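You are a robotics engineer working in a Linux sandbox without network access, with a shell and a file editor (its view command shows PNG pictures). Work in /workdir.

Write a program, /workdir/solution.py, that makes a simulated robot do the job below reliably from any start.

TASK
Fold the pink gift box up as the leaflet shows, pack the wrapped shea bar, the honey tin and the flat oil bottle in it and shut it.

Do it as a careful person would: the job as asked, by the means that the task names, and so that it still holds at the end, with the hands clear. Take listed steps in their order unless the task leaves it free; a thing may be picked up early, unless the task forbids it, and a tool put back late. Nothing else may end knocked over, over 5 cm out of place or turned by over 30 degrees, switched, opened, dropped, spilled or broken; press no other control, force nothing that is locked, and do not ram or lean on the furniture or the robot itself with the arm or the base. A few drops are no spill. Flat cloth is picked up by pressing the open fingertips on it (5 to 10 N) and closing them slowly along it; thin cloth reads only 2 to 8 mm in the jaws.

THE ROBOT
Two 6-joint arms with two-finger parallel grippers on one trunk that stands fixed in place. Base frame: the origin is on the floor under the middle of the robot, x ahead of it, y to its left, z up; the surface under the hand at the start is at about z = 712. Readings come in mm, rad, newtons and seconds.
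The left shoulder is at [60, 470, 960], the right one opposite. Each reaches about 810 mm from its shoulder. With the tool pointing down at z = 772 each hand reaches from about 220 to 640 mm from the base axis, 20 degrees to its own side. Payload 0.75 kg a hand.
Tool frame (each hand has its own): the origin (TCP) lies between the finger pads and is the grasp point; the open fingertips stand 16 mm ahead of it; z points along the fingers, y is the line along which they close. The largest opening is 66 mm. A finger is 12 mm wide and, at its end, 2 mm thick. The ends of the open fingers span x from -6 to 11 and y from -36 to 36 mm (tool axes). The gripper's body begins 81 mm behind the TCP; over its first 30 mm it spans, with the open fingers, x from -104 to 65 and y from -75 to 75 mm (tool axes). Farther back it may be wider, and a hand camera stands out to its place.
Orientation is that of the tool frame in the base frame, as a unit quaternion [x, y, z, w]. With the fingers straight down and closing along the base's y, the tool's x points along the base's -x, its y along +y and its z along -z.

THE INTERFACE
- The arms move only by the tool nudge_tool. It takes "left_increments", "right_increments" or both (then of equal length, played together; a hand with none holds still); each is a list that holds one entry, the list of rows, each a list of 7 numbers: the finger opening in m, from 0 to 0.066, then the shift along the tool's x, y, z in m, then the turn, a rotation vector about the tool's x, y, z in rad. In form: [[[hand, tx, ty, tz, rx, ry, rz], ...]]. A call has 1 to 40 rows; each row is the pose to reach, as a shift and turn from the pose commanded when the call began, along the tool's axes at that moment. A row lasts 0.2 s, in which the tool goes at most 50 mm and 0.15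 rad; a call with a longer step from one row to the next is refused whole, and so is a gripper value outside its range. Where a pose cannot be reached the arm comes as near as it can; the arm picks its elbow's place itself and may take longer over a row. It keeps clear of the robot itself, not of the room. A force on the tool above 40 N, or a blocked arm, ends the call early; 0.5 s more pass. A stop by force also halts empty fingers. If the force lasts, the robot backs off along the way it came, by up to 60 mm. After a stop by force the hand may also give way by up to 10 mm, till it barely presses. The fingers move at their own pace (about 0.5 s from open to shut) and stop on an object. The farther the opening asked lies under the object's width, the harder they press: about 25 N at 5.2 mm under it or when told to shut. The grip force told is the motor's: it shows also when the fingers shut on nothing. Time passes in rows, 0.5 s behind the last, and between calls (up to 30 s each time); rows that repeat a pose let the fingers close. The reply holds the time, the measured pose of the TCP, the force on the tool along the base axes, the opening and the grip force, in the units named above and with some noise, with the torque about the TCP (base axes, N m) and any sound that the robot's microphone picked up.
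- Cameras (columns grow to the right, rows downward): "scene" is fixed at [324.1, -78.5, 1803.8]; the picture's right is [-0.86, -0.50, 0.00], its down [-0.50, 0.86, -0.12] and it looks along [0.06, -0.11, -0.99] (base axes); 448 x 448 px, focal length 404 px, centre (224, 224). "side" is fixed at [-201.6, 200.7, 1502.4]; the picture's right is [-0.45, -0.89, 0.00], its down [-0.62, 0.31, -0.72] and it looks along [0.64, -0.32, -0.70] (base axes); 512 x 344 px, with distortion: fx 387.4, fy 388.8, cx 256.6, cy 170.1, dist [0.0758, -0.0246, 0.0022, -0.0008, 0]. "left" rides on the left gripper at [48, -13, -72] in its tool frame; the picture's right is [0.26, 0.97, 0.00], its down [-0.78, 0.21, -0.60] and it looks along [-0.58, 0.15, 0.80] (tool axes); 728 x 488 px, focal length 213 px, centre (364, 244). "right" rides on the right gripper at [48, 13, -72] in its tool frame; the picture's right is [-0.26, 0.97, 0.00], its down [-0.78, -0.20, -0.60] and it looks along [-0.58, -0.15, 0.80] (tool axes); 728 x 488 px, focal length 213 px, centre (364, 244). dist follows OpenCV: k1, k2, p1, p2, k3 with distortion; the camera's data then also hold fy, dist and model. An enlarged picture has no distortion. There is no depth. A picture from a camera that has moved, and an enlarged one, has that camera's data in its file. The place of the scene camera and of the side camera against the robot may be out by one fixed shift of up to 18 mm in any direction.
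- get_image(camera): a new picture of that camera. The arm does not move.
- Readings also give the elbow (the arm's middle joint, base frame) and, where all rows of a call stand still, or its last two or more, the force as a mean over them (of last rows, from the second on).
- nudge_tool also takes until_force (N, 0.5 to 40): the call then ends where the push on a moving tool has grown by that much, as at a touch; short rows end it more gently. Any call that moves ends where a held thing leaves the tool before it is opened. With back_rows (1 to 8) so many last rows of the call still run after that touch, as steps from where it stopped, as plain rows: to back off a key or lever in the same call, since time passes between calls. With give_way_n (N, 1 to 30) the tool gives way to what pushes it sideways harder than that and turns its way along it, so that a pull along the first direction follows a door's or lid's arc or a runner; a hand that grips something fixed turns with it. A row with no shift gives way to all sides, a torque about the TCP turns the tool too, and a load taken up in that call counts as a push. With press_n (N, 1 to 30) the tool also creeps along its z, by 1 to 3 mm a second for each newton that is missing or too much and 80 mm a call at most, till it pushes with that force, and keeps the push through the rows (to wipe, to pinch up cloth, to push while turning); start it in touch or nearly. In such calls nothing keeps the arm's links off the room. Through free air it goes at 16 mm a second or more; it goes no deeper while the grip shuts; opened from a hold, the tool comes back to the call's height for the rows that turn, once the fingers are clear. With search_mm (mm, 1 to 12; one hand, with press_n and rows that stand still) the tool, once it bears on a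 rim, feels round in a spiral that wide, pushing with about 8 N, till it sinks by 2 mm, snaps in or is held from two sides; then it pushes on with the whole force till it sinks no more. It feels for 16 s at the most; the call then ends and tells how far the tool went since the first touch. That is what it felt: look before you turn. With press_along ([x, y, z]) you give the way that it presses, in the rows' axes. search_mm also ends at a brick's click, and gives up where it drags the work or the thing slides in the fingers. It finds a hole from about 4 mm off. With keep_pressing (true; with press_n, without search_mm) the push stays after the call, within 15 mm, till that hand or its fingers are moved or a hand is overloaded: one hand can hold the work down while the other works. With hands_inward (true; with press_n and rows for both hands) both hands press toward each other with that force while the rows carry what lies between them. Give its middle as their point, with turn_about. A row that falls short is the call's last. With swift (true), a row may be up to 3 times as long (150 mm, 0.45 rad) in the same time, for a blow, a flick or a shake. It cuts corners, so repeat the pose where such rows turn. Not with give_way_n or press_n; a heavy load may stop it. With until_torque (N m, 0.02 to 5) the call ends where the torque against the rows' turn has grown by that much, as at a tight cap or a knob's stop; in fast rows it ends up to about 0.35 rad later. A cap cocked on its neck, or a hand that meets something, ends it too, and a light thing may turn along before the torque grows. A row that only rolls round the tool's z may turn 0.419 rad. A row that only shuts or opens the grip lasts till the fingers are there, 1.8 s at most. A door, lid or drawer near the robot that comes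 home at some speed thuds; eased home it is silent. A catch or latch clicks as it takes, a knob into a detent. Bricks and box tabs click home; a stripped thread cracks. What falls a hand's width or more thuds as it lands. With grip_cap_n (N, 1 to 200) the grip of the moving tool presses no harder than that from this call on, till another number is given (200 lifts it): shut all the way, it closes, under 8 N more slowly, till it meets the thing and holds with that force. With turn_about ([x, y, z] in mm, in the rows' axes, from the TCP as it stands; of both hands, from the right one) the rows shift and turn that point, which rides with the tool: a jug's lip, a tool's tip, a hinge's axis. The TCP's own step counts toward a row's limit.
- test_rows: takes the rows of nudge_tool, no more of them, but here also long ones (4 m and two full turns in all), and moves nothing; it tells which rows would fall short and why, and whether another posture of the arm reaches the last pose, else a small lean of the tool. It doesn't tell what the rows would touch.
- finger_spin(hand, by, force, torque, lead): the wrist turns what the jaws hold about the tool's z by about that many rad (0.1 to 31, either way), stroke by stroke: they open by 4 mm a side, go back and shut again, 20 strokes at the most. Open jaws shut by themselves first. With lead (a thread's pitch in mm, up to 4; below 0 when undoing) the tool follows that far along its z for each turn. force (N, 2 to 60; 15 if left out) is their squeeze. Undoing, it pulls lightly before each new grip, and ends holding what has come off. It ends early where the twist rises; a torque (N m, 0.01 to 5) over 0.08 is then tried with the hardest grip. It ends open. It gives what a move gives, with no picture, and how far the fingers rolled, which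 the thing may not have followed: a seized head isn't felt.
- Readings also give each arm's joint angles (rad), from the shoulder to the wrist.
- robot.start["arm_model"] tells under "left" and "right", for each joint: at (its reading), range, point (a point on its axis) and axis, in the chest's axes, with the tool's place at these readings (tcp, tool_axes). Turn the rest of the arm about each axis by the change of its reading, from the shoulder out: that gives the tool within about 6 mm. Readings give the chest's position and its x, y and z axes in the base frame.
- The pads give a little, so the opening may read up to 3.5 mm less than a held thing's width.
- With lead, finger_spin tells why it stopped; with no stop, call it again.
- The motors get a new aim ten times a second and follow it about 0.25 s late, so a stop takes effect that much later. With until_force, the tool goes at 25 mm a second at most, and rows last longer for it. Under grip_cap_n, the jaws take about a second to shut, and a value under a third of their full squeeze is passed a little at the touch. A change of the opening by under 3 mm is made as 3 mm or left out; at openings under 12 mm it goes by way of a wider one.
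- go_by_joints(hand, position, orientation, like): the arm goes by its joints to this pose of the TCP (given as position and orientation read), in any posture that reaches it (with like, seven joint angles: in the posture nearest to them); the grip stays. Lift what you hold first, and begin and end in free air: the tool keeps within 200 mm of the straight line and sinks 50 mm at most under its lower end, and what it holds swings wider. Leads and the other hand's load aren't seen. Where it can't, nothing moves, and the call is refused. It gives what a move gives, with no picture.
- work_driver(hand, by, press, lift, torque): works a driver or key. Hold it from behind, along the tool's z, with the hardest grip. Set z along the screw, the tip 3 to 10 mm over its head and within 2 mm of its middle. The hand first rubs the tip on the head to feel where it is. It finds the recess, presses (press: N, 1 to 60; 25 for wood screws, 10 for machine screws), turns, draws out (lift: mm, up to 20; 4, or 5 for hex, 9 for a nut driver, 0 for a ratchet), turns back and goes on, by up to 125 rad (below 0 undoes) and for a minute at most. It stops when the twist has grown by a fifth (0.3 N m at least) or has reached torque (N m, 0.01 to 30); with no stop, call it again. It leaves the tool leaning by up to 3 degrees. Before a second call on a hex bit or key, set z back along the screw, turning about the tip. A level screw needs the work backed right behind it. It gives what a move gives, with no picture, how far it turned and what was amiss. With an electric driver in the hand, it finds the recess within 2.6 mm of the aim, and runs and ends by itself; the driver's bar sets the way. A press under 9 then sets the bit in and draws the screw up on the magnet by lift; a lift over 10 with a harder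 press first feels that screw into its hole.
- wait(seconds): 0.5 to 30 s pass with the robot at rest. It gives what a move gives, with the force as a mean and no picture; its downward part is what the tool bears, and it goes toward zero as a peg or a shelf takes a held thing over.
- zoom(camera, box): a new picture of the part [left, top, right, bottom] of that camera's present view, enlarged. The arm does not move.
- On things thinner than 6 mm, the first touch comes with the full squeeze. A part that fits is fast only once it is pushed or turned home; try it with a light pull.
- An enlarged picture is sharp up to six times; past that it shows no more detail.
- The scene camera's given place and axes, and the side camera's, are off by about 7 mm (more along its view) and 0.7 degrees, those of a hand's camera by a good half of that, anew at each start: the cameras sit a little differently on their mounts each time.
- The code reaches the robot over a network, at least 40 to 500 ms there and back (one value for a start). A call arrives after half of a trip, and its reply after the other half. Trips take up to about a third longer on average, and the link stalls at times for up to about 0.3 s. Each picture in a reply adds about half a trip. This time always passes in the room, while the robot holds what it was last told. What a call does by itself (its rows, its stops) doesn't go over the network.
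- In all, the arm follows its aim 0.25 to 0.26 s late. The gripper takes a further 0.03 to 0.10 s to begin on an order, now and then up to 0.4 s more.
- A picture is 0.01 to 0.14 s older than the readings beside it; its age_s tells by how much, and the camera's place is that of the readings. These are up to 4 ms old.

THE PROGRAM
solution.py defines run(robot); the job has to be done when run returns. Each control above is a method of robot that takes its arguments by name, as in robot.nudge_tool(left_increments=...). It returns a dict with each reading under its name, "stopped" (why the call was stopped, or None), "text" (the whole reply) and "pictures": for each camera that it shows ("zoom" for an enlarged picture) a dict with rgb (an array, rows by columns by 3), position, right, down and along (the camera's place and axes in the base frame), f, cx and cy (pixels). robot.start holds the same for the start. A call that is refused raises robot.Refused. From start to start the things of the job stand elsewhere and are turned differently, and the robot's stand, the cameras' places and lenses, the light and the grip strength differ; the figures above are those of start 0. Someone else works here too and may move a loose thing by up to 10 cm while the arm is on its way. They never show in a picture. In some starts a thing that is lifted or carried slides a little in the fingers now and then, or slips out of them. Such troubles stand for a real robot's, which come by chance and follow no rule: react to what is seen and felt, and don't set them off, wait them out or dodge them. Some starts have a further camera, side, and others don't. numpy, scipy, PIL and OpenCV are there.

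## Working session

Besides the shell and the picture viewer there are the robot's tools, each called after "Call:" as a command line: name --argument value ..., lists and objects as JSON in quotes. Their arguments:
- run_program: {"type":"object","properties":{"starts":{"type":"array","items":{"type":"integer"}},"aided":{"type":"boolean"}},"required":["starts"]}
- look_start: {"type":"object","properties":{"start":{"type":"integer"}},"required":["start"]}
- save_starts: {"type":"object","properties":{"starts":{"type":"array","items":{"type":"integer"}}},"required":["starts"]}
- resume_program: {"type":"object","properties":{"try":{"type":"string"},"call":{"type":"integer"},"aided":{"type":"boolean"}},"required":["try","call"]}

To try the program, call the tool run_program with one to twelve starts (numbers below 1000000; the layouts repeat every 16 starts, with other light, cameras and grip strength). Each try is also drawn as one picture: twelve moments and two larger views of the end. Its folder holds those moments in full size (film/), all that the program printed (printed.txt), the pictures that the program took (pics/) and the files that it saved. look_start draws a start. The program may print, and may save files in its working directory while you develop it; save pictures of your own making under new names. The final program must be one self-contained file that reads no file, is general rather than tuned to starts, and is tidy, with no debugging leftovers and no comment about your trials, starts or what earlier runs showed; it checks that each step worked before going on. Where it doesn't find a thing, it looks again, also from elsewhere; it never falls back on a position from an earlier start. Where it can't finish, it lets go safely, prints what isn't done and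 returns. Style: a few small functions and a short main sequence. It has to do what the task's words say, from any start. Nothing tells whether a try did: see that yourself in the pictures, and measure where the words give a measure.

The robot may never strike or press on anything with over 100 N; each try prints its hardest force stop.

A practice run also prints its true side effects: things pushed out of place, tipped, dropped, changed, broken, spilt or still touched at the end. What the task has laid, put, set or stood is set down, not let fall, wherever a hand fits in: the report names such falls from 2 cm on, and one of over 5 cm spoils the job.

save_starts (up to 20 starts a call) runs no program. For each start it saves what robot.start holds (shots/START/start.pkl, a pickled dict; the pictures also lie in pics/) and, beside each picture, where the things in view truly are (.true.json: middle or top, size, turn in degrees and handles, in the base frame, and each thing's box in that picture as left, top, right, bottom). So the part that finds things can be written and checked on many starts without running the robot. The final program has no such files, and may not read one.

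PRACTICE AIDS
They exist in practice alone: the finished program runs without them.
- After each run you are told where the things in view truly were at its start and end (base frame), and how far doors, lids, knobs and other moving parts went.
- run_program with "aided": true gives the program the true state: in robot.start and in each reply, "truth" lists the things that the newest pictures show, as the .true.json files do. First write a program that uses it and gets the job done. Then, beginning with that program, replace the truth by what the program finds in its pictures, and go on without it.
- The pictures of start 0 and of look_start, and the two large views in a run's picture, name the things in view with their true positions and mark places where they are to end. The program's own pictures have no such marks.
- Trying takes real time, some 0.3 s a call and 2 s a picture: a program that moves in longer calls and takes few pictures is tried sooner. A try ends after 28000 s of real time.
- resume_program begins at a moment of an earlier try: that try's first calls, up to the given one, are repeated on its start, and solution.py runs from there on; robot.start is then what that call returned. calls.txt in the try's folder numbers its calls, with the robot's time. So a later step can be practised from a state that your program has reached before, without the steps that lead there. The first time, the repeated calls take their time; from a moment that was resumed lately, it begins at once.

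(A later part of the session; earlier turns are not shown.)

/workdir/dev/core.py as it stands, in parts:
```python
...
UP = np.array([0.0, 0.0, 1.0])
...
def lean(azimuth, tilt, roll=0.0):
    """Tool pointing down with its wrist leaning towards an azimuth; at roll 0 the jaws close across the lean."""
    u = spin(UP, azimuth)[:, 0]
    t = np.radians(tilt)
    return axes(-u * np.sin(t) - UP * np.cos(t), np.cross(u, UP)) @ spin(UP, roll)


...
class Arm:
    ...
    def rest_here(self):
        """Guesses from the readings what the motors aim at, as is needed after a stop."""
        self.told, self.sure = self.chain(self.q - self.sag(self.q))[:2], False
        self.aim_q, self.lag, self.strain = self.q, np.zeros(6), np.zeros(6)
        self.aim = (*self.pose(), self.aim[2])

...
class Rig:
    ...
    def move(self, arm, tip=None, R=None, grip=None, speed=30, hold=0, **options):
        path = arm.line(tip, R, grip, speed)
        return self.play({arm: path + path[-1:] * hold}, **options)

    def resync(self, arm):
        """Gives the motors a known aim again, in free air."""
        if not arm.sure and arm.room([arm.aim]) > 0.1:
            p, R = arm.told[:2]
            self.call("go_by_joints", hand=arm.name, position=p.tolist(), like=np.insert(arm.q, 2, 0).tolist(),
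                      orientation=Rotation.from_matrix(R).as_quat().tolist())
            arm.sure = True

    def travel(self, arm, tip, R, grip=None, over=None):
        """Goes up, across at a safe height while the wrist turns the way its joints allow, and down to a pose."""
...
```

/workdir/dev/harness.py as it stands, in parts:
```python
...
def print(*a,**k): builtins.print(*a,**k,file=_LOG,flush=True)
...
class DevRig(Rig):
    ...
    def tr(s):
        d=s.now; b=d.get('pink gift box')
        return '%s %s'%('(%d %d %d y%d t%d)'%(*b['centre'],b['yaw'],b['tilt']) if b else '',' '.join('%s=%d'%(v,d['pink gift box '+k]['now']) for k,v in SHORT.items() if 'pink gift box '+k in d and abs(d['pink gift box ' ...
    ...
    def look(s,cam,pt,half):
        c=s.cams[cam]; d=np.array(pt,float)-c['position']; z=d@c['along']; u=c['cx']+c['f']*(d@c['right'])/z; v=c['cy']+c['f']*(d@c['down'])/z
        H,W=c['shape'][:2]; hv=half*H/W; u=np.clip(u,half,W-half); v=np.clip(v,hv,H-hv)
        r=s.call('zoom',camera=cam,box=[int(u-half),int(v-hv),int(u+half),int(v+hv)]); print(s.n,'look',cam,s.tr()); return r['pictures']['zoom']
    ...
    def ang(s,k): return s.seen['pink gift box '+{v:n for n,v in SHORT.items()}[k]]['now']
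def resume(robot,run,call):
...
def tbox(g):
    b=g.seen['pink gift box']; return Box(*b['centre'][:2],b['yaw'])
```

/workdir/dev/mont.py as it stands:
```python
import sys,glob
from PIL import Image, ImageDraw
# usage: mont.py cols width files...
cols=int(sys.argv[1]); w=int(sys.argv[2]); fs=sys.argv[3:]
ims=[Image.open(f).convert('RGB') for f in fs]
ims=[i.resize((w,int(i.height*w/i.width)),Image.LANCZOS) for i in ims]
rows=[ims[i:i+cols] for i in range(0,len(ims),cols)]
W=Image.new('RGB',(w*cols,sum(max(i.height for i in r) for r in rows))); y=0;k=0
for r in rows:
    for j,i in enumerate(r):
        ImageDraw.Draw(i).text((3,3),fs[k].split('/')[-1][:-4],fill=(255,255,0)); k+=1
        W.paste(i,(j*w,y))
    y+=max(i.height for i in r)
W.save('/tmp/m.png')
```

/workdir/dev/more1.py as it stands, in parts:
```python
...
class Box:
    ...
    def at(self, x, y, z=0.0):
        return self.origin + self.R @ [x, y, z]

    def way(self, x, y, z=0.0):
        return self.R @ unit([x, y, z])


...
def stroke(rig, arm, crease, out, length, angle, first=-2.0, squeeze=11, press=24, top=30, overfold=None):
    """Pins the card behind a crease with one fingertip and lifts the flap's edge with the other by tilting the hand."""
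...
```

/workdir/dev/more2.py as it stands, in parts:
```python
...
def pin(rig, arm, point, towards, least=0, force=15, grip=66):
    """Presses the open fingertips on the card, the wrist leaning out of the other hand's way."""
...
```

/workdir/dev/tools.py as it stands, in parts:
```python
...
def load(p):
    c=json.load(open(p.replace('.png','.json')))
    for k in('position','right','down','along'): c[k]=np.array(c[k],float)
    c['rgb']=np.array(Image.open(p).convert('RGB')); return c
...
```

```bash
cd /workdir; cat dev/more1.py dev/more2.py dev/harness.py; cat dev/b.sh dev/l.sh
```

```text
TABLE = 712.0
FLIP = spin(UP, 180)


class Box:
    """Where the box lies: its frame has x to its right, y to its back and its origin under the base's middle."""

    def __init__(self, x, y, yaw):
        self.origin, self.yaw, self.R = np.array([x, y, TABLE]), yaw, spin(UP, yaw)

    def at(self, x, y, z=0.0):
        return self.origin + self.R @ [x, y, z]

    def way(self, x, y, z=0.0):
        return self.R @ unit([x, y, z])


def rolled(path, roll):
    return [(tip, R @ roll, grip) for tip, R, grip in path]


def best_roll(arm, path):
    """Of the two rolls that give the same grip, the one that leaves the joints more room."""
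    return max((np.eye(3), FLIP), key=lambda roll: arm.room(rolled(path, roll)))


def pinch_pose(anchor, out, R, tilt, width, grip):
    """One fingertip on the anchor, the other that far outward, the hand tilted inward."""
    swing = spin(np.cross(out, UP), tilt)
    return anchor + swing @ out * width / 2 + 2 * np.sin(np.radians(max(tilt, 0))) * UP, swing @ R, grip


def touch(rig, arm, pose):
    """Lowers the hand onto what lies at that pose; returns how much higher it was met."""
    tip, R, grip = pose
    rig.move(arm, tip + 7 * UP, R, grip, speed=15)
    arm.push = -3 * UP
    rig.move(arm, tip, speed=4, hold=1)
    return arm.pose()[0][2] - tip[2]


def stroke(rig, arm, crease, out, length, angle, first=-2.0, squeeze=11, press=24, top=30, overfold=None):
    """Pins the card behind a crease with one fingertip and lifts the flap's edge with the other by tilting the hand."""
    reach, rise = length * np.cos(np.radians(angle)), length * np.sin(np.radians(angle))
    inset = min(64 - reach, 34)
    anchor = crease - inset * out + 3 * UP
    R = axes(-UP, out)
    while True:
        sweep = [pinch_pose(anchor, out, R, tilt, 66, 66) for tilt in (-5, 5, 15, top)]
        roll = best_roll(arm, sweep)
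        if arm.room(rolled(sweep, roll)) > 0.03 or top < 16:
            break
        top -= 2
    R = R @ roll
    landing = anchor + 4 * out + 2.2 * UP
    rig.travel(arm, *pinch_pose(landing + (15 + rise) * UP, out, R, -4.5, 66, 66))
    anchor = anchor + touch(rig, arm, pinch_pose(landing, out, R, -4.5, 66, 66)) * UP
    arm.push = 0 * UP
    rig.move(arm, *pinch_pose(anchor + 2.2 * UP - 3 * out, out, R, -4.5, 66, 66), speed=4)
    arm.push = -press * UP
    anchor = anchor - out
    width = inset + reach
    rig.play({arm: [pinch_pose(anchor - 2 * out, out, R, first, 66, 66)] * 2})
    path = [pinch_pose(anchor, out, R, first, width - 2, width - 10)] * 2
    for tilt in np.linspace(4, top, 5):
        lead = np.arcsin(min(0.7, (rise + inset * np.sin(np.radians(tilt))) / length))
        width = length * np.cos(lead) + inset * np.cos(np.radians(tilt)) - 2
        path.append(pinch_pose(anchor, out, R, tilt, width, width - 10))
    rig.play({arm: path}, grip_cap_n=squeeze)
    if overfold:
        last = inset * np.sin(np.radians(overfold)) / np.sin(np.radians(overfold - top)) + 4
        rig.play({arm: [pinch_pose(anchor, out, R, top, w, w - 2) for w in np.linspace(width - 8, last, 8)]})
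        rig.call("wait", seconds=3)
    width = arm.width
    arm.push = -3 * UP
    rig.play({arm: [pinch_pose(anchor, out, R, top, w, w) for w in np.linspace(width + 3, 66, 2 + int((66 - width) / 8))]})
    arm.push = 0 * UP
    rig.move(arm, arm.aim[0] - 30 * arm.aim[1][:, 2] + 10 * UP)


def azimuth(v):
    return np.degrees(np.arctan2(v[1], v[0]))


def pin(rig, arm, point, towards, least=0, force=15, grip=66):
    """Presses the open fingertips on the card, the wrist leaning out of the other hand's way."""
    poses = [lean(azimuth(towards), tilt, roll) for tilt in range(least, 46, 5) for roll in (180, 0)]
    R = next((R for R in poses if arm.room([(point + 40 * UP, R, 66), (point, R, 66)]) > 0.06), None)
    rig.travel(arm, point + 25 * UP, R, grip, over=TABLE + 110)
    rise = touch(rig, arm, (point, R, grip))
    arm.push = -force * UP
    rig.move(arm, point + rise * UP, hold=1)


def withdraw(rig, arm, height=110, grip=None):
    arm.push = 0 * UP
    rig.move(arm, arm.aim[0] - 25 * arm.aim[1][:, 2], grip=grip, speed=12)
    rig.move(arm, np.r_[arm.aim[0][:2], TABLE + height])


def swing_panel(rig, arm, pose, point, axis, degrees, back):
    """Takes a panel by its faces, turns it about its crease, waits and eases it back to where it will rest."""
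    arc = [swung(pose, point, axis, a, 0) for a in np.linspace(0, degrees, int(abs(degrees) / 7) + 2)]
    roll = best_roll(arm, arc)
    pose, arc = (pose[0], pose[1] @ roll, pose[2]), rolled(arc, roll)
    rig.travel(arm, pose[0] - 35 * pose[1][:, 2], pose[1], pose[2], over=TABLE + 100)
    rig.move(arm, pose[0], speed=12, hold=1)
    rig.play({arm: arc[:1] * 3}, grip_cap_n=20)
    rig.play({arm: arc})
    rig.call("wait", seconds=3)
    rig.play({arm: arc[:-int(back / 7) - 2:-1]})
    rig.move(arm, grip=18, hold=2)
    withdraw(rig, arm)


def carry(rig, arm, box, goal, x):
    """Slides the blank to another place by one of its standing sides."""
    poses = [(b.at(x, 0, 33), axes(-UP, b.way(1, 0)), 0) for b in (box, goal)]
    path = poses[:1] + arm.line(*poses[1], speed=15, start=poses[0])
    path = rolled(path, best_roll(arm, path))
    rig.travel(arm, path[0][0] + 35 * UP, path[0][1], 44, over=TABLE + 90)
    rig.move(arm, path[0][0], speed=12, hold=1)
    rig.play({arm: path[:1] * 3}, grip_cap_n=20)
    rig.play({arm: path + path[-1:]})
    rig.move(arm, grip=34, hold=2)
    withdraw(rig, arm)


def fold_ear(rig, arm, box, sx, sy, degrees=132):
    side = spin(box.way(0, sx), 4)
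    foot = box.at(86.5 * sx, 68 * sy, 1.5)
    pose = (foot + side @ box.R @ [0, 33 * sy, 31], side @ axes(-UP, box.way(1, 0)), 40)
    swing_panel(rig, arm, pose, foot, side @ UP * sx * sy, degrees, 48)


def finger_pose(point, out, R, tilt, width, grip):
    """The inner fingertip on a point, the hand tilted inward."""
    swing = spin(np.cross(out, UP), tilt)
    return point + swing @ out * width / 2, swing @ R, grip


def along(degrees):
    return np.array([np.cos(np.radians(degrees)), np.sin(np.radians(degrees))])


def roll_path(box, lifted, r=32, wall=82, x=0):
    """Path of a fingertip that raises the front wall and rolls the inner wall over it and down."""
    out, foot = box.way(0, -1), box.at(x, -71.7, 1.5)
    R = axes(-UP, out)
    path = []
    stages = [(0, lifted, -30, 0), (24, lifted + 16, -30, 0), (55, lifted + 22, -28, 0), (wall, min(lifted + 32, 88), -8, 0),
              (wall, 98, 0, 16), (wall, 135, 0, 12), (88, 178, 0, 3)]
    for i, (stage, steps) in enumerate(zip(zip(stages, stages[1:]), (5, 5, 6, 6, 6, 8))):
        for wall, bend, tilt, gap in np.linspace(*stage, steps, endpoint=False):
            facing = wall + bend
            u, z = 48.1 * along(wall) + 6.9 * along(wall + bend * (0.2 + bend / 600)) + 46 * along(facing) \
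                + 2.5 * along(facing - 90) - (46 - r) * along(max(facing, 113 + tilt))
            width = 0 if i < 3 else (gap - u) * min(1, gap / 16 if i == 3 else 1)
            path.append(finger_pose(foot + u * out + max(z, 2) * UP, out, R, tilt, width, width))
    return path


def crease(rig, arm, foot, out, target, inset=42, top=30, first=0, press=20):
    """Pins the card with one fingertip and bends a standing flap far over with the other."""
    anchor = foot - inset * out + 3 * UP
    R = axes(-UP, out)
    while True:
        sweep = [pinch_pose(anchor, out, R, tilt, 66, 66) for tilt in (first, 15, top)]
        roll = best_roll(arm, sweep)
        if arm.room(rolled(sweep, roll)) > 0.03 or top < 16:
            break
        top -= 2
    R = R @ roll
    rig.travel(arm, *pinch_pose(anchor + 60 * UP, out, R, first, 66, 66))
    anchor = anchor + touch(rig, arm, pinch_pose(anchor, out, R, first, 66, 66)) * UP
    arm.push = -press * UP
    last = inset * np.sin(np.radians(target)) / np.sin(np.radians(target - top))
    path = [pinch_pose(anchor, out, R, tilt, 66, 66) for tilt in np.linspace(first, top, 7)]
    path += [pinch_pose(anchor, out, R, top, w, w) for w in np.linspace(60, last, 10)]
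    rig.play({arm: path + path[-1:] * 2}, grip_cap_n=25)
    rig.call("wait", seconds=1)
    arm.push = 0 * UP
    rig.play({arm: [pinch_pose(anchor + (3 + (w - last) / 10) * UP, out, R, top, w, w) for w in np.linspace(last, 66, 8)]})
    rig.move(arm, arm.aim[0] - 30 * arm.aim[1][:, 2] + 25 * UP)


def follow(rig, arm, path, most=25, **options):
    """Follows a path against a springy load, pushing the harder the farther the fingertips trail."""
    for first in range(0, len(path), 2):
        stopped = rig.play({arm: path[first:first + 2]}, **options)
        if stopped:
            return stopped
        J = arm.effect(arm.q, arm.aim[0])[:3, :6]
        arm.push = arm.push + 0.8 * np.linalg.solve(J / STIFFNESS @ J.T + 0.3 * np.eye(3), arm.aim[0] - arm.pose()[0])
        arm.push = arm.push * min(1, most / max(np.linalg.norm(arm.push), 1))


def fold_over(rig, arm, foot, out, length, angle, target, tilt=0):
    """Pushes a raised flap far over with the pad and tip of the outer finger."""
    R = spin(np.cross(out, UP), tilt) @ axes(-UP, out)
    across = R[:, 1]
    path = []
    for a in np.r_[angle - 10, np.arange(angle, target, 8), target, target, target, target]:
        u, z = (length - 12) * along(a) + 1.5 * along(a - 90) + 12 * along(a) @ [1, 0] * (a < 90) * np.array([1, 0])
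        path.append((foot + u * out + z * UP - 33 * across, R, 66))
    path = rolled(path, best_roll(arm, path))
    rig.travel(arm, path[0][0] + 30 * UP + 5 * out, path[0][1], 66, over=TABLE + 90)
    follow(rig, arm, path)
    arm.push = 0 * UP
    rig.play({arm: path[-5:len(path) // 3:-1]})
    withdraw(rig, arm, 90)


HAND = np.array([(0, y, -96, 24) for y in (-55, -20, 20, 55)] + [(0, y, -50, 22) for y in (-25, 25)]
                + [(-45, 0, -105, 30), (-78, 0, -105, 34), (46, 0, -85, 27), (0, 0, -140, 40), (0, 0, -190, 40)])


def gap(path, other):
    """The least distance between two hands anywhere on their paths."""
    a, b = (np.vstack([tip + (HAND[:, :3] - TIP) @ R.T for tip, R, _ in poses]) for poses in (path, other))
    reach = np.tile(HAND[:, 3], len(path))[:, None] + np.tile(HAND[:, 3], len(other))
    return (np.linalg.norm(a[:, None] - b, axis=2) - reach).min()


def aside(arm, point, other, towards, tilts=(0, 15, 25, 35), rolls=(0, 90, 180, 270)):
    """The lean of a hand at a point that keeps it best inside its reach and clear of the other hand's path."""
    def merit(R):
        poses = [(point + 40 * UP, R, 0), (point, R, 0)]
        return min(arm.room(poses) * 200, gap(poses, other))
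    return max((lean(towards + turn, tilt, roll) for turn in (0, -20, 20, -40, 40) for tilt in tilts for roll in rolls), key=merit)

# ---------------------------------------------------------------- development harness
import builtins,pickle,glob,copy
np.set_printoptions(precision=1, suppress=True, linewidth=220)
_LOG=open('log.txt','w')
def print(*a,**k): builtins.print(*a,**k,file=_LOG,flush=True)
SHORT={'left side':'LS','right side':'RS','left front ear':'LFE','right front ear':'RFE','left back ear':'LBE','right back ear':'RBE','front wall':'FW','wall top':'WT','inner wall':'IW','back wall':'BW','lid':'LID','lid flap':'FLAP','left lid wing':'LW','right lid wing':'RW'}
class DevRig(Rig):
    def __init__(s,robot):
        s.n=0; s.states={}; s.truth=robot.start.get('truth'); s.cams={k:{a:b for a,b in c.items() if a!='rgb'}|{'shape':c['rgb'].shape} for k,c in robot.start['pictures'].items()}; s.clock=0; s.seen={}
        Rig.__init__(s,robot); s.note()
    def call(s,tool,**k):
        r=Rig.call(s,tool,**k); s.n+=1
        if 'truth' in r: s.truth=r['truth']; s.note()
        s.clock=r.get('clock',s.clock)
        m=[l for l in r['text'].split('\n') if not re.match('clock|left_|right_|chest |(left|right) joints allow|[0-9.]+ times|taken|stopped in|stops so far|$',l)]
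        if m: print('   TEXT',m)
        if tool!='nudge_tool': s.save()
        return r
    def note(s):
        s.now={x['name']:x for x in s.truth or []}; s.seen.update(s.now)
    def save(s):
        d={k:v for k,v in s.__dict__.items() if k not in('robot','states')}
        d['arms']=None; d['left']=s.left.__dict__; d['right']=s.right.__dict__
        if 'box' in d and hasattr(d['box'],'__dict__'): d['box']=d['box'].__dict__
        with open('states.pkl','ab') as f: pickle.dump(d,f)
    def tr(s):
        d=s.now; b=d.get('pink gift box')
        return '%s %s'%('(%d %d %d y%d t%d)'%(*b['centre'],b['yaw'],b['tilt']) if b else '',' '.join('%s=%d'%(v,d['pink gift box '+k]['now']) for k,v in SHORT.items() if 'pink gift box '+k in d and abs(d['pink gift box '+k]['now'])>.5))
    def after(s,paths,r):
        for a in paths:
            p,R=a.pose(); b=s.seen.get('pink gift box')
            loc=(p-[*b['centre'][:2],712])@spin(UP,b['yaw']) if b else p
            e=(p-a.aim[0])@spin(UP,b['yaw']) if b else p-a.aim[0]
            print(s.n,a.name[0].upper(),'%.0fs'%s.clock,loc,'e',e,'t%.1f/%.1f'%tuple(np.degrees(np.arcsin([R[2,1],a.aim[1][2,1]]))),'F',np.round(a.force).astype(int),'w',a.width,'%.0fN'%a.squeeze,s.tr(),(r['stopped'] or '')[:90])
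        s.save()
    def look(s,cam,pt,half):
        c=s.cams[cam]; d=np.array(pt,float)-c['position']; z=d@c['along']; u=c['cx']+c['f']*(d@c['right'])/z; v=c['cy']+c['f']*(d@c['down'])/z
        H,W=c['shape'][:2]; hv=half*H/W; u=np.clip(u,half,W-half); v=np.clip(v,hv,H-hv)
        r=s.call('zoom',camera=cam,box=[int(u-half),int(v-hv),int(u+half),int(v+hv)]); print(s.n,'look',cam,s.tr()); return r['pictures']['zoom']
    def B(s,x,y,z=0):
        b=s.seen['pink gift box']; return np.array([*b['centre'][:2],712.])+spin(UP,b['yaw'])@[x,y,z]
    def frame(s):
        b=s.seen['pink gift box']; o=np.array([*b['centre'][:2],712.]); M=spin(UP,b['yaw'])
        return (lambda x,y,z=0:o+M@[x,y,z]),M[:,0],M[:,1]
    def ang(s,k): return s.seen['pink gift box '+{v:n for n,v in SHORT.items()}[k]]['now']
def resume(robot,run,call):
    f=open('/workdir/runs/%s/states.pkl'%run,'rb')
    while True:
        d=pickle.load(f)
        if d['n']==call: break
    g=DevRig.__new__(DevRig); g.__dict__.update(d); g.robot=robot
    for h in('left','right'):
        a=Arm.__new__(Arm); a.sure=False; a.__dict__.update(d[h]); setattr(g,h,a); a.range=Arm(h,pickle.load(open('/workdir/shots/15/start.pkl','rb'))).range
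    if isinstance(d.get('box'),dict): g.box=Box.__new__(Box); g.box.__dict__.update(d['box'])
    g.arms=(g.left,g.right); g.save(); return g
def known15(g):
    for a,x in((g.left,[0.63,0.01,-0.34,-3.23,1.98,-1.86,4.74,-2.04,-5.14,-0.09,0.2,0.09,3.97,-4.29,2.1,0.04,0.51,-0.06]),(g.right,[0.13,-0.37,-0.15,0.32,-0.71,-0.64,0.31,0.99,2.5,0.1,-0.03,-0.03,-0.54,-3.56,2.64,0.14,0.73,0.01])):
        a.error=np.r_[np.radians(x[:6]),x[12:15],np.radians(x[15:18]),x[6:9],np.radians(x[9:12])]; a.aim=(*a.pose(),66.)
def tbox(g):
    b=g.seen['pink gift box']; return Box(*b['centre'][:2],b['yaw'])
#!/bin/sh
# build solution.py from the library, the harness and an experiment on stdin
cd /workdir; cat dev/core.py $(ls dev/more*.py 2>/dev/null) dev/harness.py - > solution.py; python3 -m py_compile solution.py
#!/bin/sh
# log of the newest try
d=$(ls -td /workdir/runs/*/ | head -1); echo $d; tail -n ${1:-60} $d/log.txt | cut -c1-${2:-190}
```

```bash
cd /workdir; cat dev/pnp.py dev/cal1.py dev/cal2.py dev/cal3.py dev/off.py dev/lay.py; sed -n '/^def run/,$p' solution.py; ls start0/pics shots/15 shots/15/pics
```

```text
import numpy as np,cv2
from scipy.spatial.transform import Rotation as Rot
from scipy.ndimage import map_coordinates
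from tools import project
HALF=[(0,-172.5),(29.5,-172.5),(31,-175.5),(63.5,-175.5),(65,-172.5),(80.7,-172.5),(83.3,-126.7),(83.5,-120),(89.5,-120),(89.5,-128),(122.8,-128),(132.8,-108),(132.8,-69.5),(134.8,-69.5),(134.8,69),(132.8,69),(132.8,104.5),(122.8,124.3),(89.5,124.3),(89.5,120),(83,120),(83,126.5),(90,129.5),(97,134.5),(104,141.5),(113,155),(121.5,170),(121.5,232),(83,247.5),(83,254),(77,254),(66,294.5),(0,294.5)]
OUT=np.array(HALF+[(-x,y) for x,y in HALF[-2:0:-1]])
SLOT=np.array([(29.5,-67.2),(29.5,-62.7),(65.5,-62.7),(65.5,-67.2)])
def samples(poly,step=4,minlen=7):
    P=[];N=[];I=[]
    for i,(a,b) in enumerate(zip(poly,np.roll(poly,-1,0))):
        L=np.linalg.norm(b-a)
        if L<minlen: continue
        d=(b-a)/L;n=max(1,int((L-3)/step))
        for t in (np.arange(n)+.5)/n: P.append(a+d*(1.5+t*(L-3)));N.append([d[1],-d[0]]);I.append(i)
    return np.array(P),np.array(N),np.array(I)
def pinkness(rgb):
    l=np.log(cv2.GaussianBlur(rgb.astype(np.float32),(0,0),.7)+8)
    return l[...,0]+l[...,2]-2*l[...,1], l
def feat(rgb):
    f,l=pinkness(rgb); m=(f>.15)&(l[...,0]-l[...,1]>.15)&(l[...,2]-l[...,1]>-.18)&(l[...,0]>np.log(60))
    return f,l,m
def moved(c,x):
    R=Rot.from_rotvec(x[3:]).as_matrix(); d=dict(c); d['position']=c['position']+x[:3]
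    for k in('right','down','along'): d[k]=R@c[k]
    return d
def find_edges(c,F,P,Pn,w):
    f,l,m=F; uv=project(c,P); t=project(c,P+np.cross(Pn,[0,0,1]))-uv; n=np.c_[-t[:,1],t[:,0]]; n/=np.linalg.norm(n,axis=1)[:,None]
    n*=np.sign(((project(c,P+Pn)-uv)*n).sum(1))[:,None]
    H,W=f.shape; ok=(uv>6).all(1)&(uv[:,0]<W-6)&(uv[:,1]<H-6)&((P-c['position'])@c['along']>20)
    s=np.arange(-w-3,w+3.01,.5); S=uv[:,None]+s[None,:,None]*n[:,None]-.5
    g=lambda a:map_coordinates(a,[S[...,1],S[...,0]],order=1,mode='nearest')
    ff,mm,rr,gg=g(f),g(m.astype(np.float32)),g(l[...,0]),g(l[...,0]-l[...,2])
    d=(ff[:,4:-8]-ff[:,8:-4])*(mm[:,:-12]>.5)*(mm[:,12:]<.5)*((rr[:,12:]>rr[:,:-12]-.55))
    k=d.argmax(1); i=np.arange(len(P)); ok&=(d[i,k]>.06)&(k>0)&(k<d.shape[1]-1)
    k=np.clip(k,1,d.shape[1]-2); a,b,e=d[i,k-1],d[i,k],d[i,k+1]; off=s[k+6]+.25*(a-e)/np.minimum(a-2*b+e,-1e-6)
    return ok,uv+off[:,None]*n,n
def pnp(c,bc,yaw):
    a=np.radians(yaw);Rb=Rot.from_rotvec([0,0,a]).as_matrix()
    p,n,I=samples(OUT); P=np.c_[p,np.zeros(len(p))]@Rb.T+[bc[0],bc[1],715]; Pn=np.c_[n,np.zeros(len(p))]@Rb.T
    F=feat(c['rgb']); x=np.zeros(6); prior=1/np.array([15,15,15,.08,.08,.08])
    for w in(30,30,20,20,12,8,5,3,3,3):
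        ok,uv,n=find_edges(moved(c,x),F,P,Pn,w)
        if ok.sum()<20: return None
        res=lambda x:((project(moved(c,x),P[ok])-uv[ok])*n[ok]).sum(1)
        for _ in range(3):
            r=res(x);J=np.stack([(res(x+e)-r)/e.sum() for e in np.diag([.1]*3+[1e-4]*3)],1)
            wt=1/(1+(r/(w/5))**2)/max(w/4,1)**2; Hs=J.T@(J*wt[:,None])+np.diag(prior**2)
            x=x-np.linalg.solve(Hs,J.T@(wt*r)+prior**2*x)
    return x,Hs,ok,uv,n,res(x),P,I
import sys,pickle;sys.path.insert(0,'/workdir/dev')
from pnp import *
np.set_printoptions(precision=1,suppress=True,linewidth=200)
for run in sys.argv[1:]:
    data,am,b=pickle.load(open(f'runs/{run}/cal.pkl','rb'));out=[]
    for h,c,r in data:
        o=pnp(c,b['centre'],b['yaw'])
        if o is None: print(h,'none');continue
        x,Hs,ok,uv,n,res,P,I=o;sd=np.sqrt(np.diag(np.linalg.inv(Hs)))
        if r:
            Rr=Rot.from_rotvec(x[3:]).as_matrix();p=np.array(r[h+'_position']);R=Rot.from_quat(r[h+'_orientation']).as_matrix()
            tipp=p+16*R[:,2];dt=c['position']+x[:3]+Rr@(tipp-c['position'])-tipp
            if len(out)%3==0: print(h,ok.sum(),'%.2f'%np.median(abs(res)),x[:3],np.degrees(x[3:]),'tip',dt,'sd',sd[:3].max().round(1))
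        else: print(h,ok.sum(),x[:3],np.degrees(x[3:]))
        out.append((h,c,r,o))
    pickle.dump((out,am,b),open(f'/tmp/{run}.pkl','wb'))
import sys,pickle;sys.path.insert(0,'/workdir/dev')
from pnp import *
from kin import *
np.set_printoptions(precision=2,suppress=True,linewidth=200)
def design(K,r,h,c,terms,prev=None):
    q=q6(r,h);p,R,P,A,Rs=K.fk(q,True);cp=c['position']
    J=np.vstack([np.cross(A,cp-P).T,A.T])
    # gravity torques: lumps at upper arm, forearm, hand
    lumps=[(1,.8,(P[1]+P[2])/2+.2*(P[2]-P[1])),(2,.4,P[2]+.35*(P[4]-P[2])),(3,.45,P[2]+.85*(P[4]-P[2])),(5,.7,p-110*R[:,2]-15*R[:,0])]
    tau=np.array([sum(np.cross(x-P[i],[0,0,-9.81*m])@A[i]/1000 for k,m,x in lumps if k>=i) for i in range(6)])
    cols=[J*np.radians(1)]
    if 'cam' in terms: cols.append(np.block([[R,np.zeros((3,3))],[np.zeros((3,3)),R*np.radians(1)]]))
    if 'sag' in terms: cols.append((J*tau)[:,1:5]*np.radians(1))
    if 'gain' in terms: cols.append(J*(q-K.at)*np.radians(1))
    if 'back' in terms: cols.append(J*np.sign(q-q6(prev,h))*np.radians(1) if prev else J*0)
    if 'base' in terms: cols.append(np.vstack([np.c_[np.eye(3),np.cross(np.eye(3),cp-P[1]).T*np.radians(1)],np.c_[np.zeros((3,3)),np.eye(3)*np.radians(1)]]))
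    return np.hstack(cols),tau
if __name__=='__main__':
  for run in sys.argv[1:]:
    out,am,b=pickle.load(open(f'/tmp/{run}.pkl','rb'))
    for h in('left','right'):
        K=Kin(am[h]);D=[d for d in out if d[0]==h]
        for terms in(['cam'],['cam','sag'],['cam','sag','base'],['cam','sag','base','back'],['cam','sag','base','gain']):
            As=[];bs=[];Ms=[];prev=None
            for _,c,r,o in D:
                M,tau=design(K,r,h,c,terms,prev);prev=r;L=np.linalg.cholesky(np.linalg.inv(np.linalg.inv(o[1])*.5+np.diag([.3]*3+[.001]*3)**2)).T
                As.append(L@M);bs.append(L@o[0]);Ms.append((M,L))
            A=np.vstack(As);y=np.concatenate(bs);w=np.ones(len(y))
            for _ in range(5):
                x=np.linalg.solve(A.T@(A*w[:,None])+np.eye(A.shape[1])*.1,A.T@(w*y));e=y-A@x;w=np.repeat(1/(1+(e.reshape(-1,6)**2).mean(1)/4),6)
            E=np.array([o[0]-M@x for (M,L),(_,c,r,o) in zip(Ms,D)])
            print(run,h,terms,'chi %.2f'%np.median(np.sqrt((e.reshape(-1,6)**2).mean(1))),'med',np.median(abs(E[:,:3]),0),np.degrees(np.median(abs(E[:,3:]),0)))
            if len(terms)>=2 and 'gain' not in terms:print('     ',x[:6],x[6:12],x[12:16],x[16:])
import sys,pickle;sys.path.insert(0,'/workdir/dev')
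from cal2 import *
def calib(run):
    out,am,b=pickle.load(open(f'/tmp/{run}.pkl','rb'));res={}
    for h in('left','right'):
        K=Kin(am[h]);D=[d for d in out if d[0]==h];As=[];bs=[]
        for _,c,r,o in D:
            M,tau=design(K,r,h,c,['cam','base']);L=np.linalg.cholesky(np.linalg.inv(np.linalg.inv(o[1])*.5+np.diag([.3]*3+[.001]*3)**2)).T
            As.append(L@M);bs.append(L@o[0])
        A=np.vstack(As);y=np.concatenate(bs);w=np.ones(len(y));pr=1/np.array([1,1,1,2,2,2,4,4,4,.4,.4,.4,4,4,4,.3,.3,.3])**2
        for _ in range(5):
            x=np.linalg.solve(A.T@(A*w[:,None])+np.diag(pr),A.T@(w*y));e=y-A@x;w=np.repeat(1/(1+(e.reshape(-1,6)**2).mean(1)/4),6)
        res[h]=x
    return res,am
def true_pose(K,x,p,R,q):
    q,_=K.ik(p,R,q);_,_,P,A,_=K.fk(q,True)
    dp=np.cross(A,p-P).T@np.radians(x[:6])+x[12:15]+np.cross(np.radians(x[15:18]),p-P[1]);dr=A.T@np.radians(x[:6])+np.radians(x[15:18])
    return p+dp,Rot.from_rotvec(dr).as_matrix()@R
if __name__=='__main__':
    exec(open('dev/lib0.py').read().split('import builtins')[0])
    np.set_printoptions(precision=2)
    X,am=calib('006_start15');print(X)
    for h,p,R in(('left',[422.1,-43.2,738.2],lean(100,35)),('right',[273.9,-117.7,729.9],lean(-110,30)),('right',[297,-115.3,732.3],lean(-110,30)),('right',[399.8,-98.1,729.6],DOWN)):
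        K=Kin(am[h]);pt,Rt=true_pose(K,X[h],np.array(p),R,K.at);print(h,pt-p,[pt+Rt@[x,0,16] for x in(-2,8)])
# offline access to the library and to saved states
import sys,os,pickle,glob,builtins
os.chdir('/tmp')
src=''.join(open(f).read() for f in ['/workdir/dev/core.py']+sorted(glob.glob('/workdir/dev/more*.py'))+['/workdir/dev/harness.py'])
exec(src.replace("def print(*a,**k): builtins.print(*a,**k,file=_LOG,flush=True)",""))
os.chdir('/workdir')
def states(run):
    f=open('/workdir/runs/%s/states.pkl'%run,'rb');out=[]
    while True:
        try: d=pickle.load(f)
        except EOFError: return out
        for h in('left','right'):
            a=Arm.__new__(Arm); a.__dict__.update(d[h]); d[h]=a
        out.append(d)
def start(s): return pickle.load(open(f'/workdir/shots/{s}/start.pkl','rb'))
import json,glob,numpy as np,cv2,sys
sys.path.insert(0,'dev')
from pnp import OUT
def things(s):
    d={}
    for f in glob.glob(f'/workdir/shots/{s}/pics/*.true.json'):
        for t in json.load(open(f))['things']: d[t['name']]=t
    return d
def rot(a): a=np.radians(a); return np.array([[np.cos(a),-np.sin(a)],[np.sin(a),np.cos(a)]])
if __name__=='__main__':
    tiles=[]
    for s in range(16):
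        im=np.full((230,350,3),255,np.uint8); k=.3
        P=lambda p:np.round(np.c_[(480-np.array(p)[:,1])*k,(760-np.array(p)[:,0])*k]).astype(np.int32)
        cv2.polylines(im,[P([(180,480),(180,-700)])],0,(0,0,0)); cv2.polylines(im,[P([(0,0),(760,0)])],0,(200,200,200))
        for y in(470,-470): cv2.circle(im,tuple(P([(60,y)])[0].tolist()),int(598*k),(200,200,200))
        for n,t in things(s).items():
            if n=='pink gift box': cv2.fillPoly(im,[P(OUT@rot(t['yaw']).T+t['centre'][:2])],(220,180,255))
            elif 'size' in t and 'centre' in t:
                c=np.array([(1,1),(1,-1),(-1,-1),(-1,1)])*np.array(t['size'][:2])/2
                col={'wrapped shea bar':(0,160,220),'honey tin':(0,220,220),'flat oil bottle':(0,140,0)}.get(n)
                q=P(c@rot(t.get('yaw',0)).T+t['centre'][:2])
                cv2.fillPoly(im,[q],col) if col else cv2.polylines(im,[q],1,(200,80,0))
        cv2.polylines(im,[P(OUT@rot(float(sys.argv[3])).T+[float(sys.argv[1]),float(sys.argv[2])])],1,(0,0,200))
        cv2.putText(im,str(s),(5,20),0,.6,(0,0,0),2); im[-1]=0; im[:,-1]=0; tiles.append(im)
    cv2.imwrite('/tmp/m.png',np.vstack([np.hstack(tiles[i:i+4]) for i in range(0,16,4)]))
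def run(robot):
    g=resume(robot,'044_start15',262)
    L,R=g.left,g.right
    for i in range(6):
        r=g.call('wait',seconds=2); print(R.force,g.tr())
    R.push=0*UP; g.move(R,R.aim[0]+20*UP)
    L.push=0*UP; g.move(L,grip=30,hold=2)
    withdraw(g,L,90)
    g.look('side',tbox(g).at(0,0),70)
shots/15:
pics
start.pkl

shots/15/pics:
000_left.json
000_left.png
000_left.true.json
000_right.json
000_right.png
000_right.true.json
000_scene.json
000_scene.png
000_scene.true.json
000_side.json
000_side.png
000_side.true.json

start0/pics:
000_left.json
000_left.png
000_right.json
000_right.png
000_scene.json
000_scene.png
000_side.json
000_side.png
```

View /workdir/start0/pics/000_scene.png

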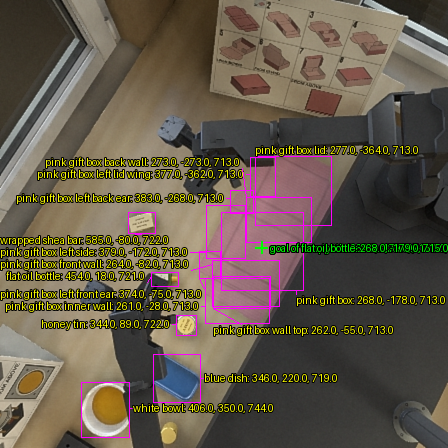

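```bash
cd /workdir; ls runs | head -50; ls runs/001*/pics runs/002*/pics runs/003*/pics | head -40; python3 - <<'E'
import json
d=json.load(open('shots/15/pics/000_scene.true.json'))
for t in d['things']: print(t)
E
```

```text
002_start0
003_start15
004_start15
005_start15
005_start3
006_start15
006_start3
007_start15
008_start15
009_start15
010_start15
011_start15
012_start15
013_start15
014_start15
015_start15
016_start15
017_start15
018_start15
019_start15
020_start15
021_start15
022_start15
023_start15
024_start15
025_start15
026_start15
027_start15
028_start15
029_start15
030_start15
031_start15
032_start15
033_start15
034_start15
035_start15
036_start15
037_start15
038_start15
039_start15
040_start15
041_start15
042_start15
043_start15
044_start15
045_start15
runs/002_start0/pics:
000_left.json
000_left.png
000_right.json
000_right.png
000_scene.json
000_scene.png
000_side.json
000_side.png
001_zoom.json
001_zoom.png
002_zoom.json
002_zoom.png
003_zoom.json
003_zoom.png
004_zoom.json
004_zoom.png
005_zoom.json
005_zoom.png
006_zoom.json
006_zoom.png
007_zoom.json
007_zoom.png
008_zoom.json
008_zoom.png

runs/003_start15/pics:
000_left.json
000_left.png
000_right.json
000_right.png
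000_scene.json
000_scene.png
000_side.json
000_side.png
004_zoom.json
004_zoom.png
005_zoom.json
005_zoom.png
006_zoom.json
{'name': 'pink gift box', 'centre': [432.0, -93.0, 713.0], 'size': [173.0, 143.0, 3.0], 'yaw': 178.0, 'tilt': 0, 'foot_top_z': [712.0, 715.0], 'box': [182, 197, 237, 257]}
{'name': 'wrapped shea bar', 'centre': [586.0, 116.0, 722.0], 'size': [62.0, 40.0, 20.0], 'yaw': -154.0, 'tilt': 0, 'foot_top_z': [712.0, 732.0], 'box': [259, 273, 277, 296]}
{'name': 'pink gift box inside', 'top': [432.0, -94.0, 715.0], 'size': [146.0, 106.0], 'yaw': 178.0}
{'name': 'honey tin', 'centre': [274.0, 125.0, 722.0], 'size': [51.0, 51.0, 20.0], 'yaw': -2.0, 'tilt': 0, 'foot_top_z': [712.0, 732.0], 'box': [275, 181, 291, 197]}
{'name': 'flat oil bottle', 'centre': [470.0, 131.0, 721.0], 'size': [36.0, 70.0, 18.0], 'yaw': 162.0, 'tilt': 0, 'foot_top_z': [712.0, 730.0], 'box': [266, 241, 289, 258]}
{'name': 'pink gift box right side', 'centre': [321.0, -88.0, 713.0], 'moves': 'turns', 'axis': [0.04, 1.0, 0.0], 'pivot': [345.0, -89.0, 713.0], 'now': 0.0, 'shut_open': [90.0, 0.0], 'box': [195, 183, 239, 205]}
{'name': 'pink gift box right front ear', 'centre': [325.0, 9.0, 713.0], 'handles': [[330.0, 32.0, 713.0]], 'moves': 'turns', 'axis': [1.0, -0.04, 0.0], 'pivot': [323.0, -20.0, 713.0], 'now': -0.0, 'shut_open': [90.0, 0.0], 'box': [236, 192, 256, 208]}
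{'name': 'pink gift box right back ear', 'centre': [317.0, -183.0, 713.0], 'handles': [[321.0, -204.0, 713.0]], 'moves': 'turns', 'axis': [-1.0, 0.04, 0.0], 'pivot': [318.0, -156.0, 713.0], 'now': 0.0, 'shut_open': [90.0, 0.0], 'box': [179, 182, 198, 196]}
{'name': 'pink gift box front wall', 'centre': [436.0, 3.0, 713.0], 'moves': 'turns', 'axis': [1.0, -0.04, 0.0], 'pivot': [435.0, -21.0, 713.0], 'now': -0.0, 'shut_open': [90.0, 0.0], 'box': [227, 205, 251, 260]}
{'name': 'pink gift box back wall', 'centre': [428.0, -188.0, 713.0], 'moves': 'turns', 'axis': [-1.0, 0.04, 0.0], 'pivot': [429.0, -164.0, 713.0], 'now': -0.0, 'shut_open': [90.0, 0.0], 'box': [168, 194, 194, 248]}
{'name': 'pink gift box wall top', 'centre': [437.0, 30.0, 713.0], 'moves': 'turns', 'axis': [1.0, -0.04, 0.0], 'pivot': [437.0, 27.0, 713.0], 'now': -0.0, 'shut_open': [90.0, 0.0], 'box': [242, 209, 253, 259]}
{'name': 'pink gift box inner wall', 'centre': [438.0, 57.0, 713.0], 'handles': [[438.0, 73.0, 713.0]], 'moves': 'turns', 'axis': [1.0, -0.04, 0.0], 'pivot': [437.0, 34.0, 713.0], 'now': 0.0, 'shut_open': [90.0, 0.0], 'box': [244, 209, 267, 261]}
{'name': 'pink gift box right lid wing', 'centre': [324.0, -278.0, 713.0], 'handles': [[310.0, -288.0, 713.0]], 'moves': 'turns', 'axis': [0.04, 1.0, 0.0], 'pivot': [342.0, -276.0, 713.0], 'now': 0.0, 'shut_open': [90.0, 0.0], 'box': [142, 178, 178, 195]}
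{'name': 'pink gift box left side', 'centre': [542.0, -97.0, 713.0], 'moves': 'turns', 'axis': [-0.04, -1.0, 0.0], 'pivot': [518.0, -96.0, 713.0], 'now': 0.0, 'shut_open': [90.0, 0.0], 'box': [180, 248, 226, 272]}
{'name': 'blue dish', 'centre': [396.0, 270.0, 719.0], 'size': [215.0, 75.0, 14.0], 'yaw': 0.0, 'tilt': 0, 'foot_top_z': [712.0, 726.0], 'box': [308, 200, 335, 267]}
{'name': 'pink gift box lid', 'centre': [424.0, -279.0, 713.0], 'moves': 'turns', 'axis': [-1.0, 0.04, 0.0], 'pivot': [427.0, -212.0, 713.0], 'now': -0.0, 'shut_open': [90.0, 0.0], 'box': [127, 187, 179, 244]}ls: cannot access 'runs/001*/pics': No such file or directory
```

```bash
cd /workdir; python3 dev/mont.py 4 450 runs/002_start0/pics/00[1-8]_zoom.png
```

```text
(no output)
```

View /tmp/m.png

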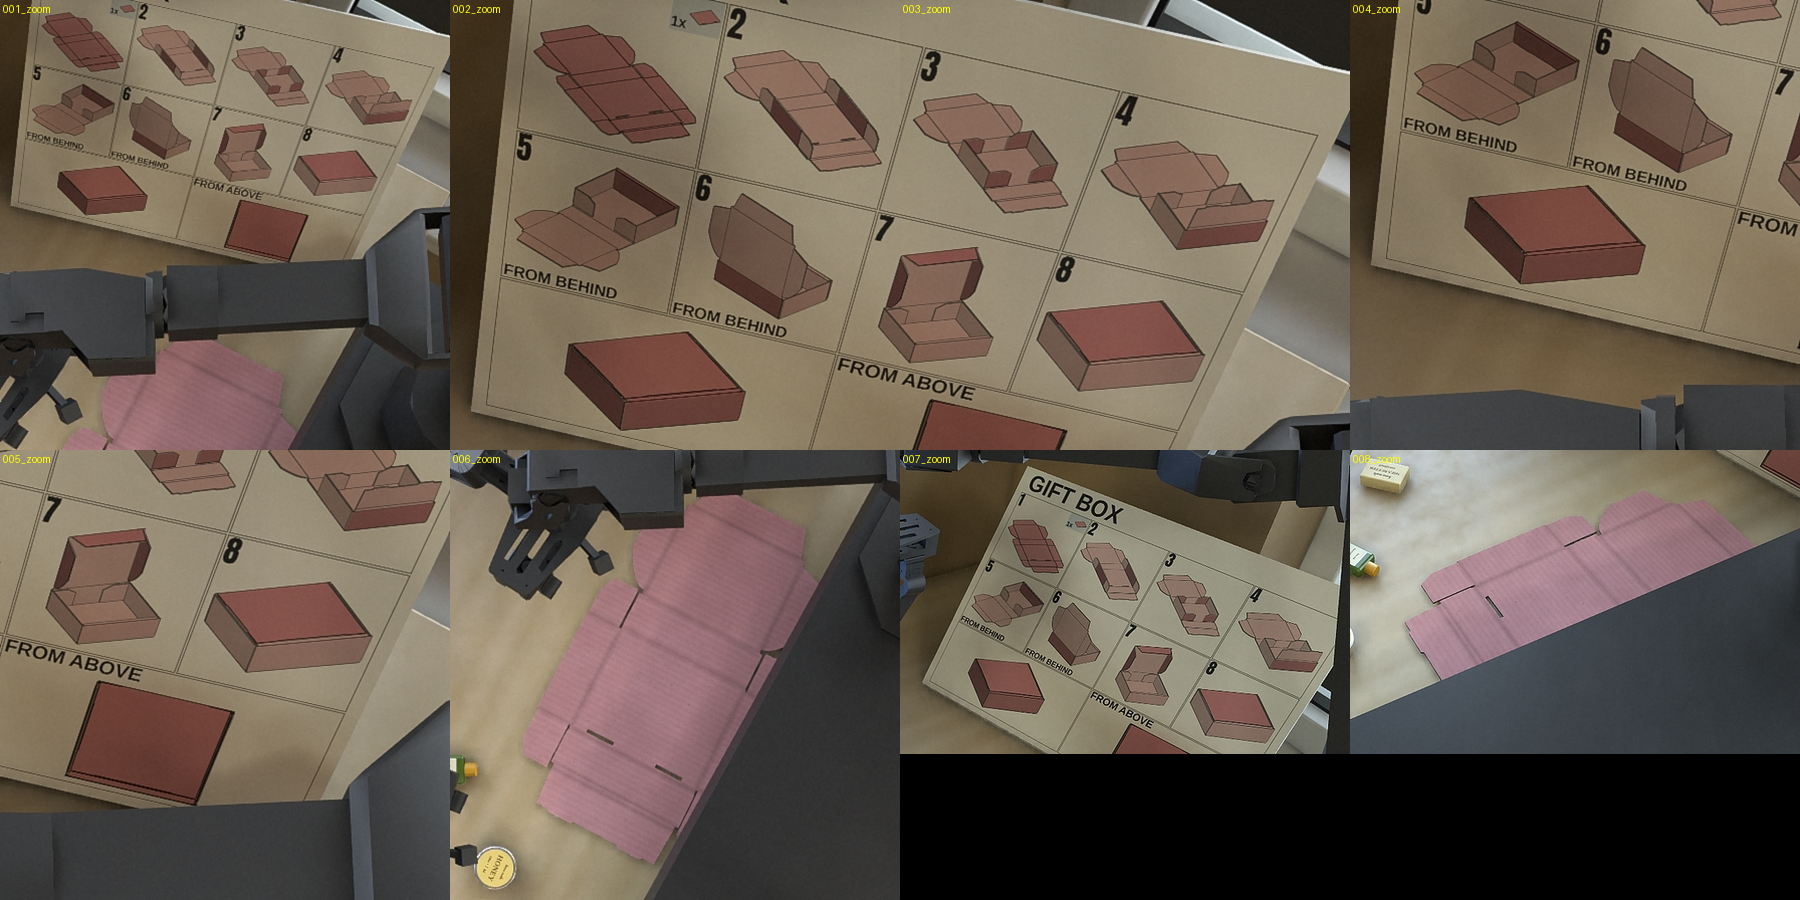

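```bash
cd /workdir; dev/b.sh <<'E'
def run(robot):
    g=resume(robot,'045_start15',273)
    L,R=g.left,g.right
    R.rest_here(); g.move(R,R.aim[0]+60*UP); g.resync(R)
    g.travel(R,np.array([330,-280,830.]),lean(-90,0,90),66)
    b=tbox(g)
    pin(g,L,b.at(0,0,3),b.way(0,-1),least=15)
    for sx in (1,-1):
        k='RW' if sx>0 else 'LW'
        b=tbox(g); stroke(g,R,b.at(82.2*sx,200),b.way(sx,0),39.3,0,overfold=110 if sx<0 else None)
        print('==',g.tr())
        if g.ang(k)<40:
            b=tbox(g); stroke(g,R,b.at(82.2*sx,200),b.way(sx,0),39.3,g.ang(k),overfold=110)
            print('==',g.tr())
    b=tbox(g); stroke(g,R,b.at(0,252.4),b.way(0,1),42,0)
    print('==',g.tr())
    b=tbox(g); stroke(g,R,b.at(0,252.4),b.way(0,1),42,g.ang('FLAP'),overfold=110)
    print('==',g.tr())
    g.look('side',tbox(g).at(0,150),90)
E
```

```text
(no output)
```

Call:
resume_program --try "045_start15" --call 273 --aided true

```text
start 15: the program ran to its end; ended at 835 s after 65 calls; force stops 0; side effects: kit box is still touched; picture: runs/046_start15/film.png
truly, at the start (base frame, mm): pink gift box middle [432.0, -93.0, 713.0], turned 178.0 degrees; wrapped shea bar middle [586.0, 116.0, 722.0], turned -154.0 degrees; pink gift box inside top [432.0, -94.0, 715.0], turned 178.0 degrees; honey tin middle [274.0, 125.0, 722.0], turned -2.0 degrees; flat oil bottle middle [470.0, 131.0, 721.0], turned 162.0 degrees; pink gift box right side middle [321.0, -88.0, 713.0], turned to 0.0 degrees (shut 90.0, open 0.0); pink gift box right front ear middle [325.0, 9.0, 713.0], turned to -0.0 degrees (shut 90.0, open 0.0); pink gift box right back ear middle [317.0, -183.0, 713.0], turned to 0.0 degrees (shut 90.0, open 0.0); pink gift box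 front wall middle [436.0, 3.0, 713.0], turned to -0.0 degrees (shut 90.0, open 0.0); pink gift box back wall middle [428.0, -188.0, 713.0], turned to -0.0 degrees (shut 90.0, open 0.0); pink gift box wall top middle [437.0, 30.0, 713.0], turned to -0.0 degrees (shut 90.0, open 0.0); pink gift box inner wall middle [438.0, 57.0, 713.0], turned to 0.0 degrees (shut 90.0, open 0.0); pink gift box right lid wing middle [324.0, -278.0, 713.0], turned to 0.0 degrees (shut 90.0, open 0.0); pink gift box left side middle [542.0, -97.0, 713.0], turned to 0.0 degrees (shut 90.0, open 0.0); blue dish middle [396.0, 270.0, 719.0], turned 0.0 degrees; pink gift box lid middle [424.0, -279.0, 713.0], turned to -0.0 degrees (shut 90.0, open 0.0)
truly, at the end (base frame, mm): pink gift box middle [351.0, -29.0, 713.0], turned 179.0 degrees; wrapped shea bar middle [586.0, 116.0, 722.0], turned -154.0 degrees; pink gift box inside top [351.0, -30.0, 715.0], turned 179.0 degrees; honey tin middle [248.0, 143.0, 722.0], turned 26.0 degrees; flat oil bottle middle [472.0, 148.0, 721.0], turned 145.0 degrees; pink gift box inner wall middle [353.0, 36.0, 738.0], turned to 92.5 degrees (shut 90.0, open 0.0); pink gift box lid flap middle [344.0, -289.0, 732.0], turned to 67.9 degrees (shut 90.0, open 0.0); pink gift box front wall middle [353.0, 43.0, 738.0], turned to 89.4 degrees (shut 90.0, open 0.0); pink gift box wall top middle [353.0, 40.0, 762.0], turned to 86.6 degrees (shut 90.0, open 0.0); pink gift box lid middle [346.0, -215.0, 714.0], turned to -0.1 degrees (shut 90.0, open 0.0); pink gift box right front ear middle [295.0, 41.0, 738.0], turned to 89.6 degrees (shut 90.0, open 0.0); pink gift box left side middle [438.0, -31.0, 738.0], turned to 89.0 degrees (shut 90.0, open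 0.0); pink gift box right side middle [264.0, -26.0, 738.0], turned to 89.0 degrees (shut 90.0, open 0.0); pink gift box left back ear middle [409.0, -101.0, 738.0], turned to 85.2 degrees (shut 90.0, open 0.0); pink gift box right back ear middle [289.0, -98.0, 738.0], turned to 84.7 degrees (shut 90.0, open 0.0); pink gift box back wall middle [349.0, -124.0, 713.0], turned to 0.1 degrees (shut 90.0, open 0.0)
truly, parts that move: pink gift box right side turns from 90 (shut) to 0 (open) degrees: 0 at the start, 0 to 89.2 on the way, 89 at the end; pink gift box right front ear turns from 90 (shut) to 0 (open) degrees: -0 at the start, -0 to 90.1 on the way, 89.6 at the end; pink gift box right back ear turns from 90 (shut) to 0 (open) degrees: 0 at the start, 0 to 84.9 on the way, 84.7 at the end; pink gift box front wall turns from 90 (shut) to 0 (open) degrees: -0 at the start, -0 to 90.6 on the way, 89.4 at the end; pink gift box back wall turns from 90 (shut) to 0 (open) degrees: -0 at the start, -0.7 to 1 on the way, 0.1 at the end; pink gift box wall top turns from 90 (shut) to 0 (open) degrees: -0 at the start, -0 to 88.4 on the way, 86.6 at the end; pink gift box inner wall turns from 90 (shut) to 0 (open) degrees: 0 at the start, 0 to 109.7 on the way, 92.5 at the end; pink gift box right lid wing turns from 90 (shut) to 0 (open) degrees: 0 at the start, 0 to 107.2 on the way, 60.9 at the end
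```

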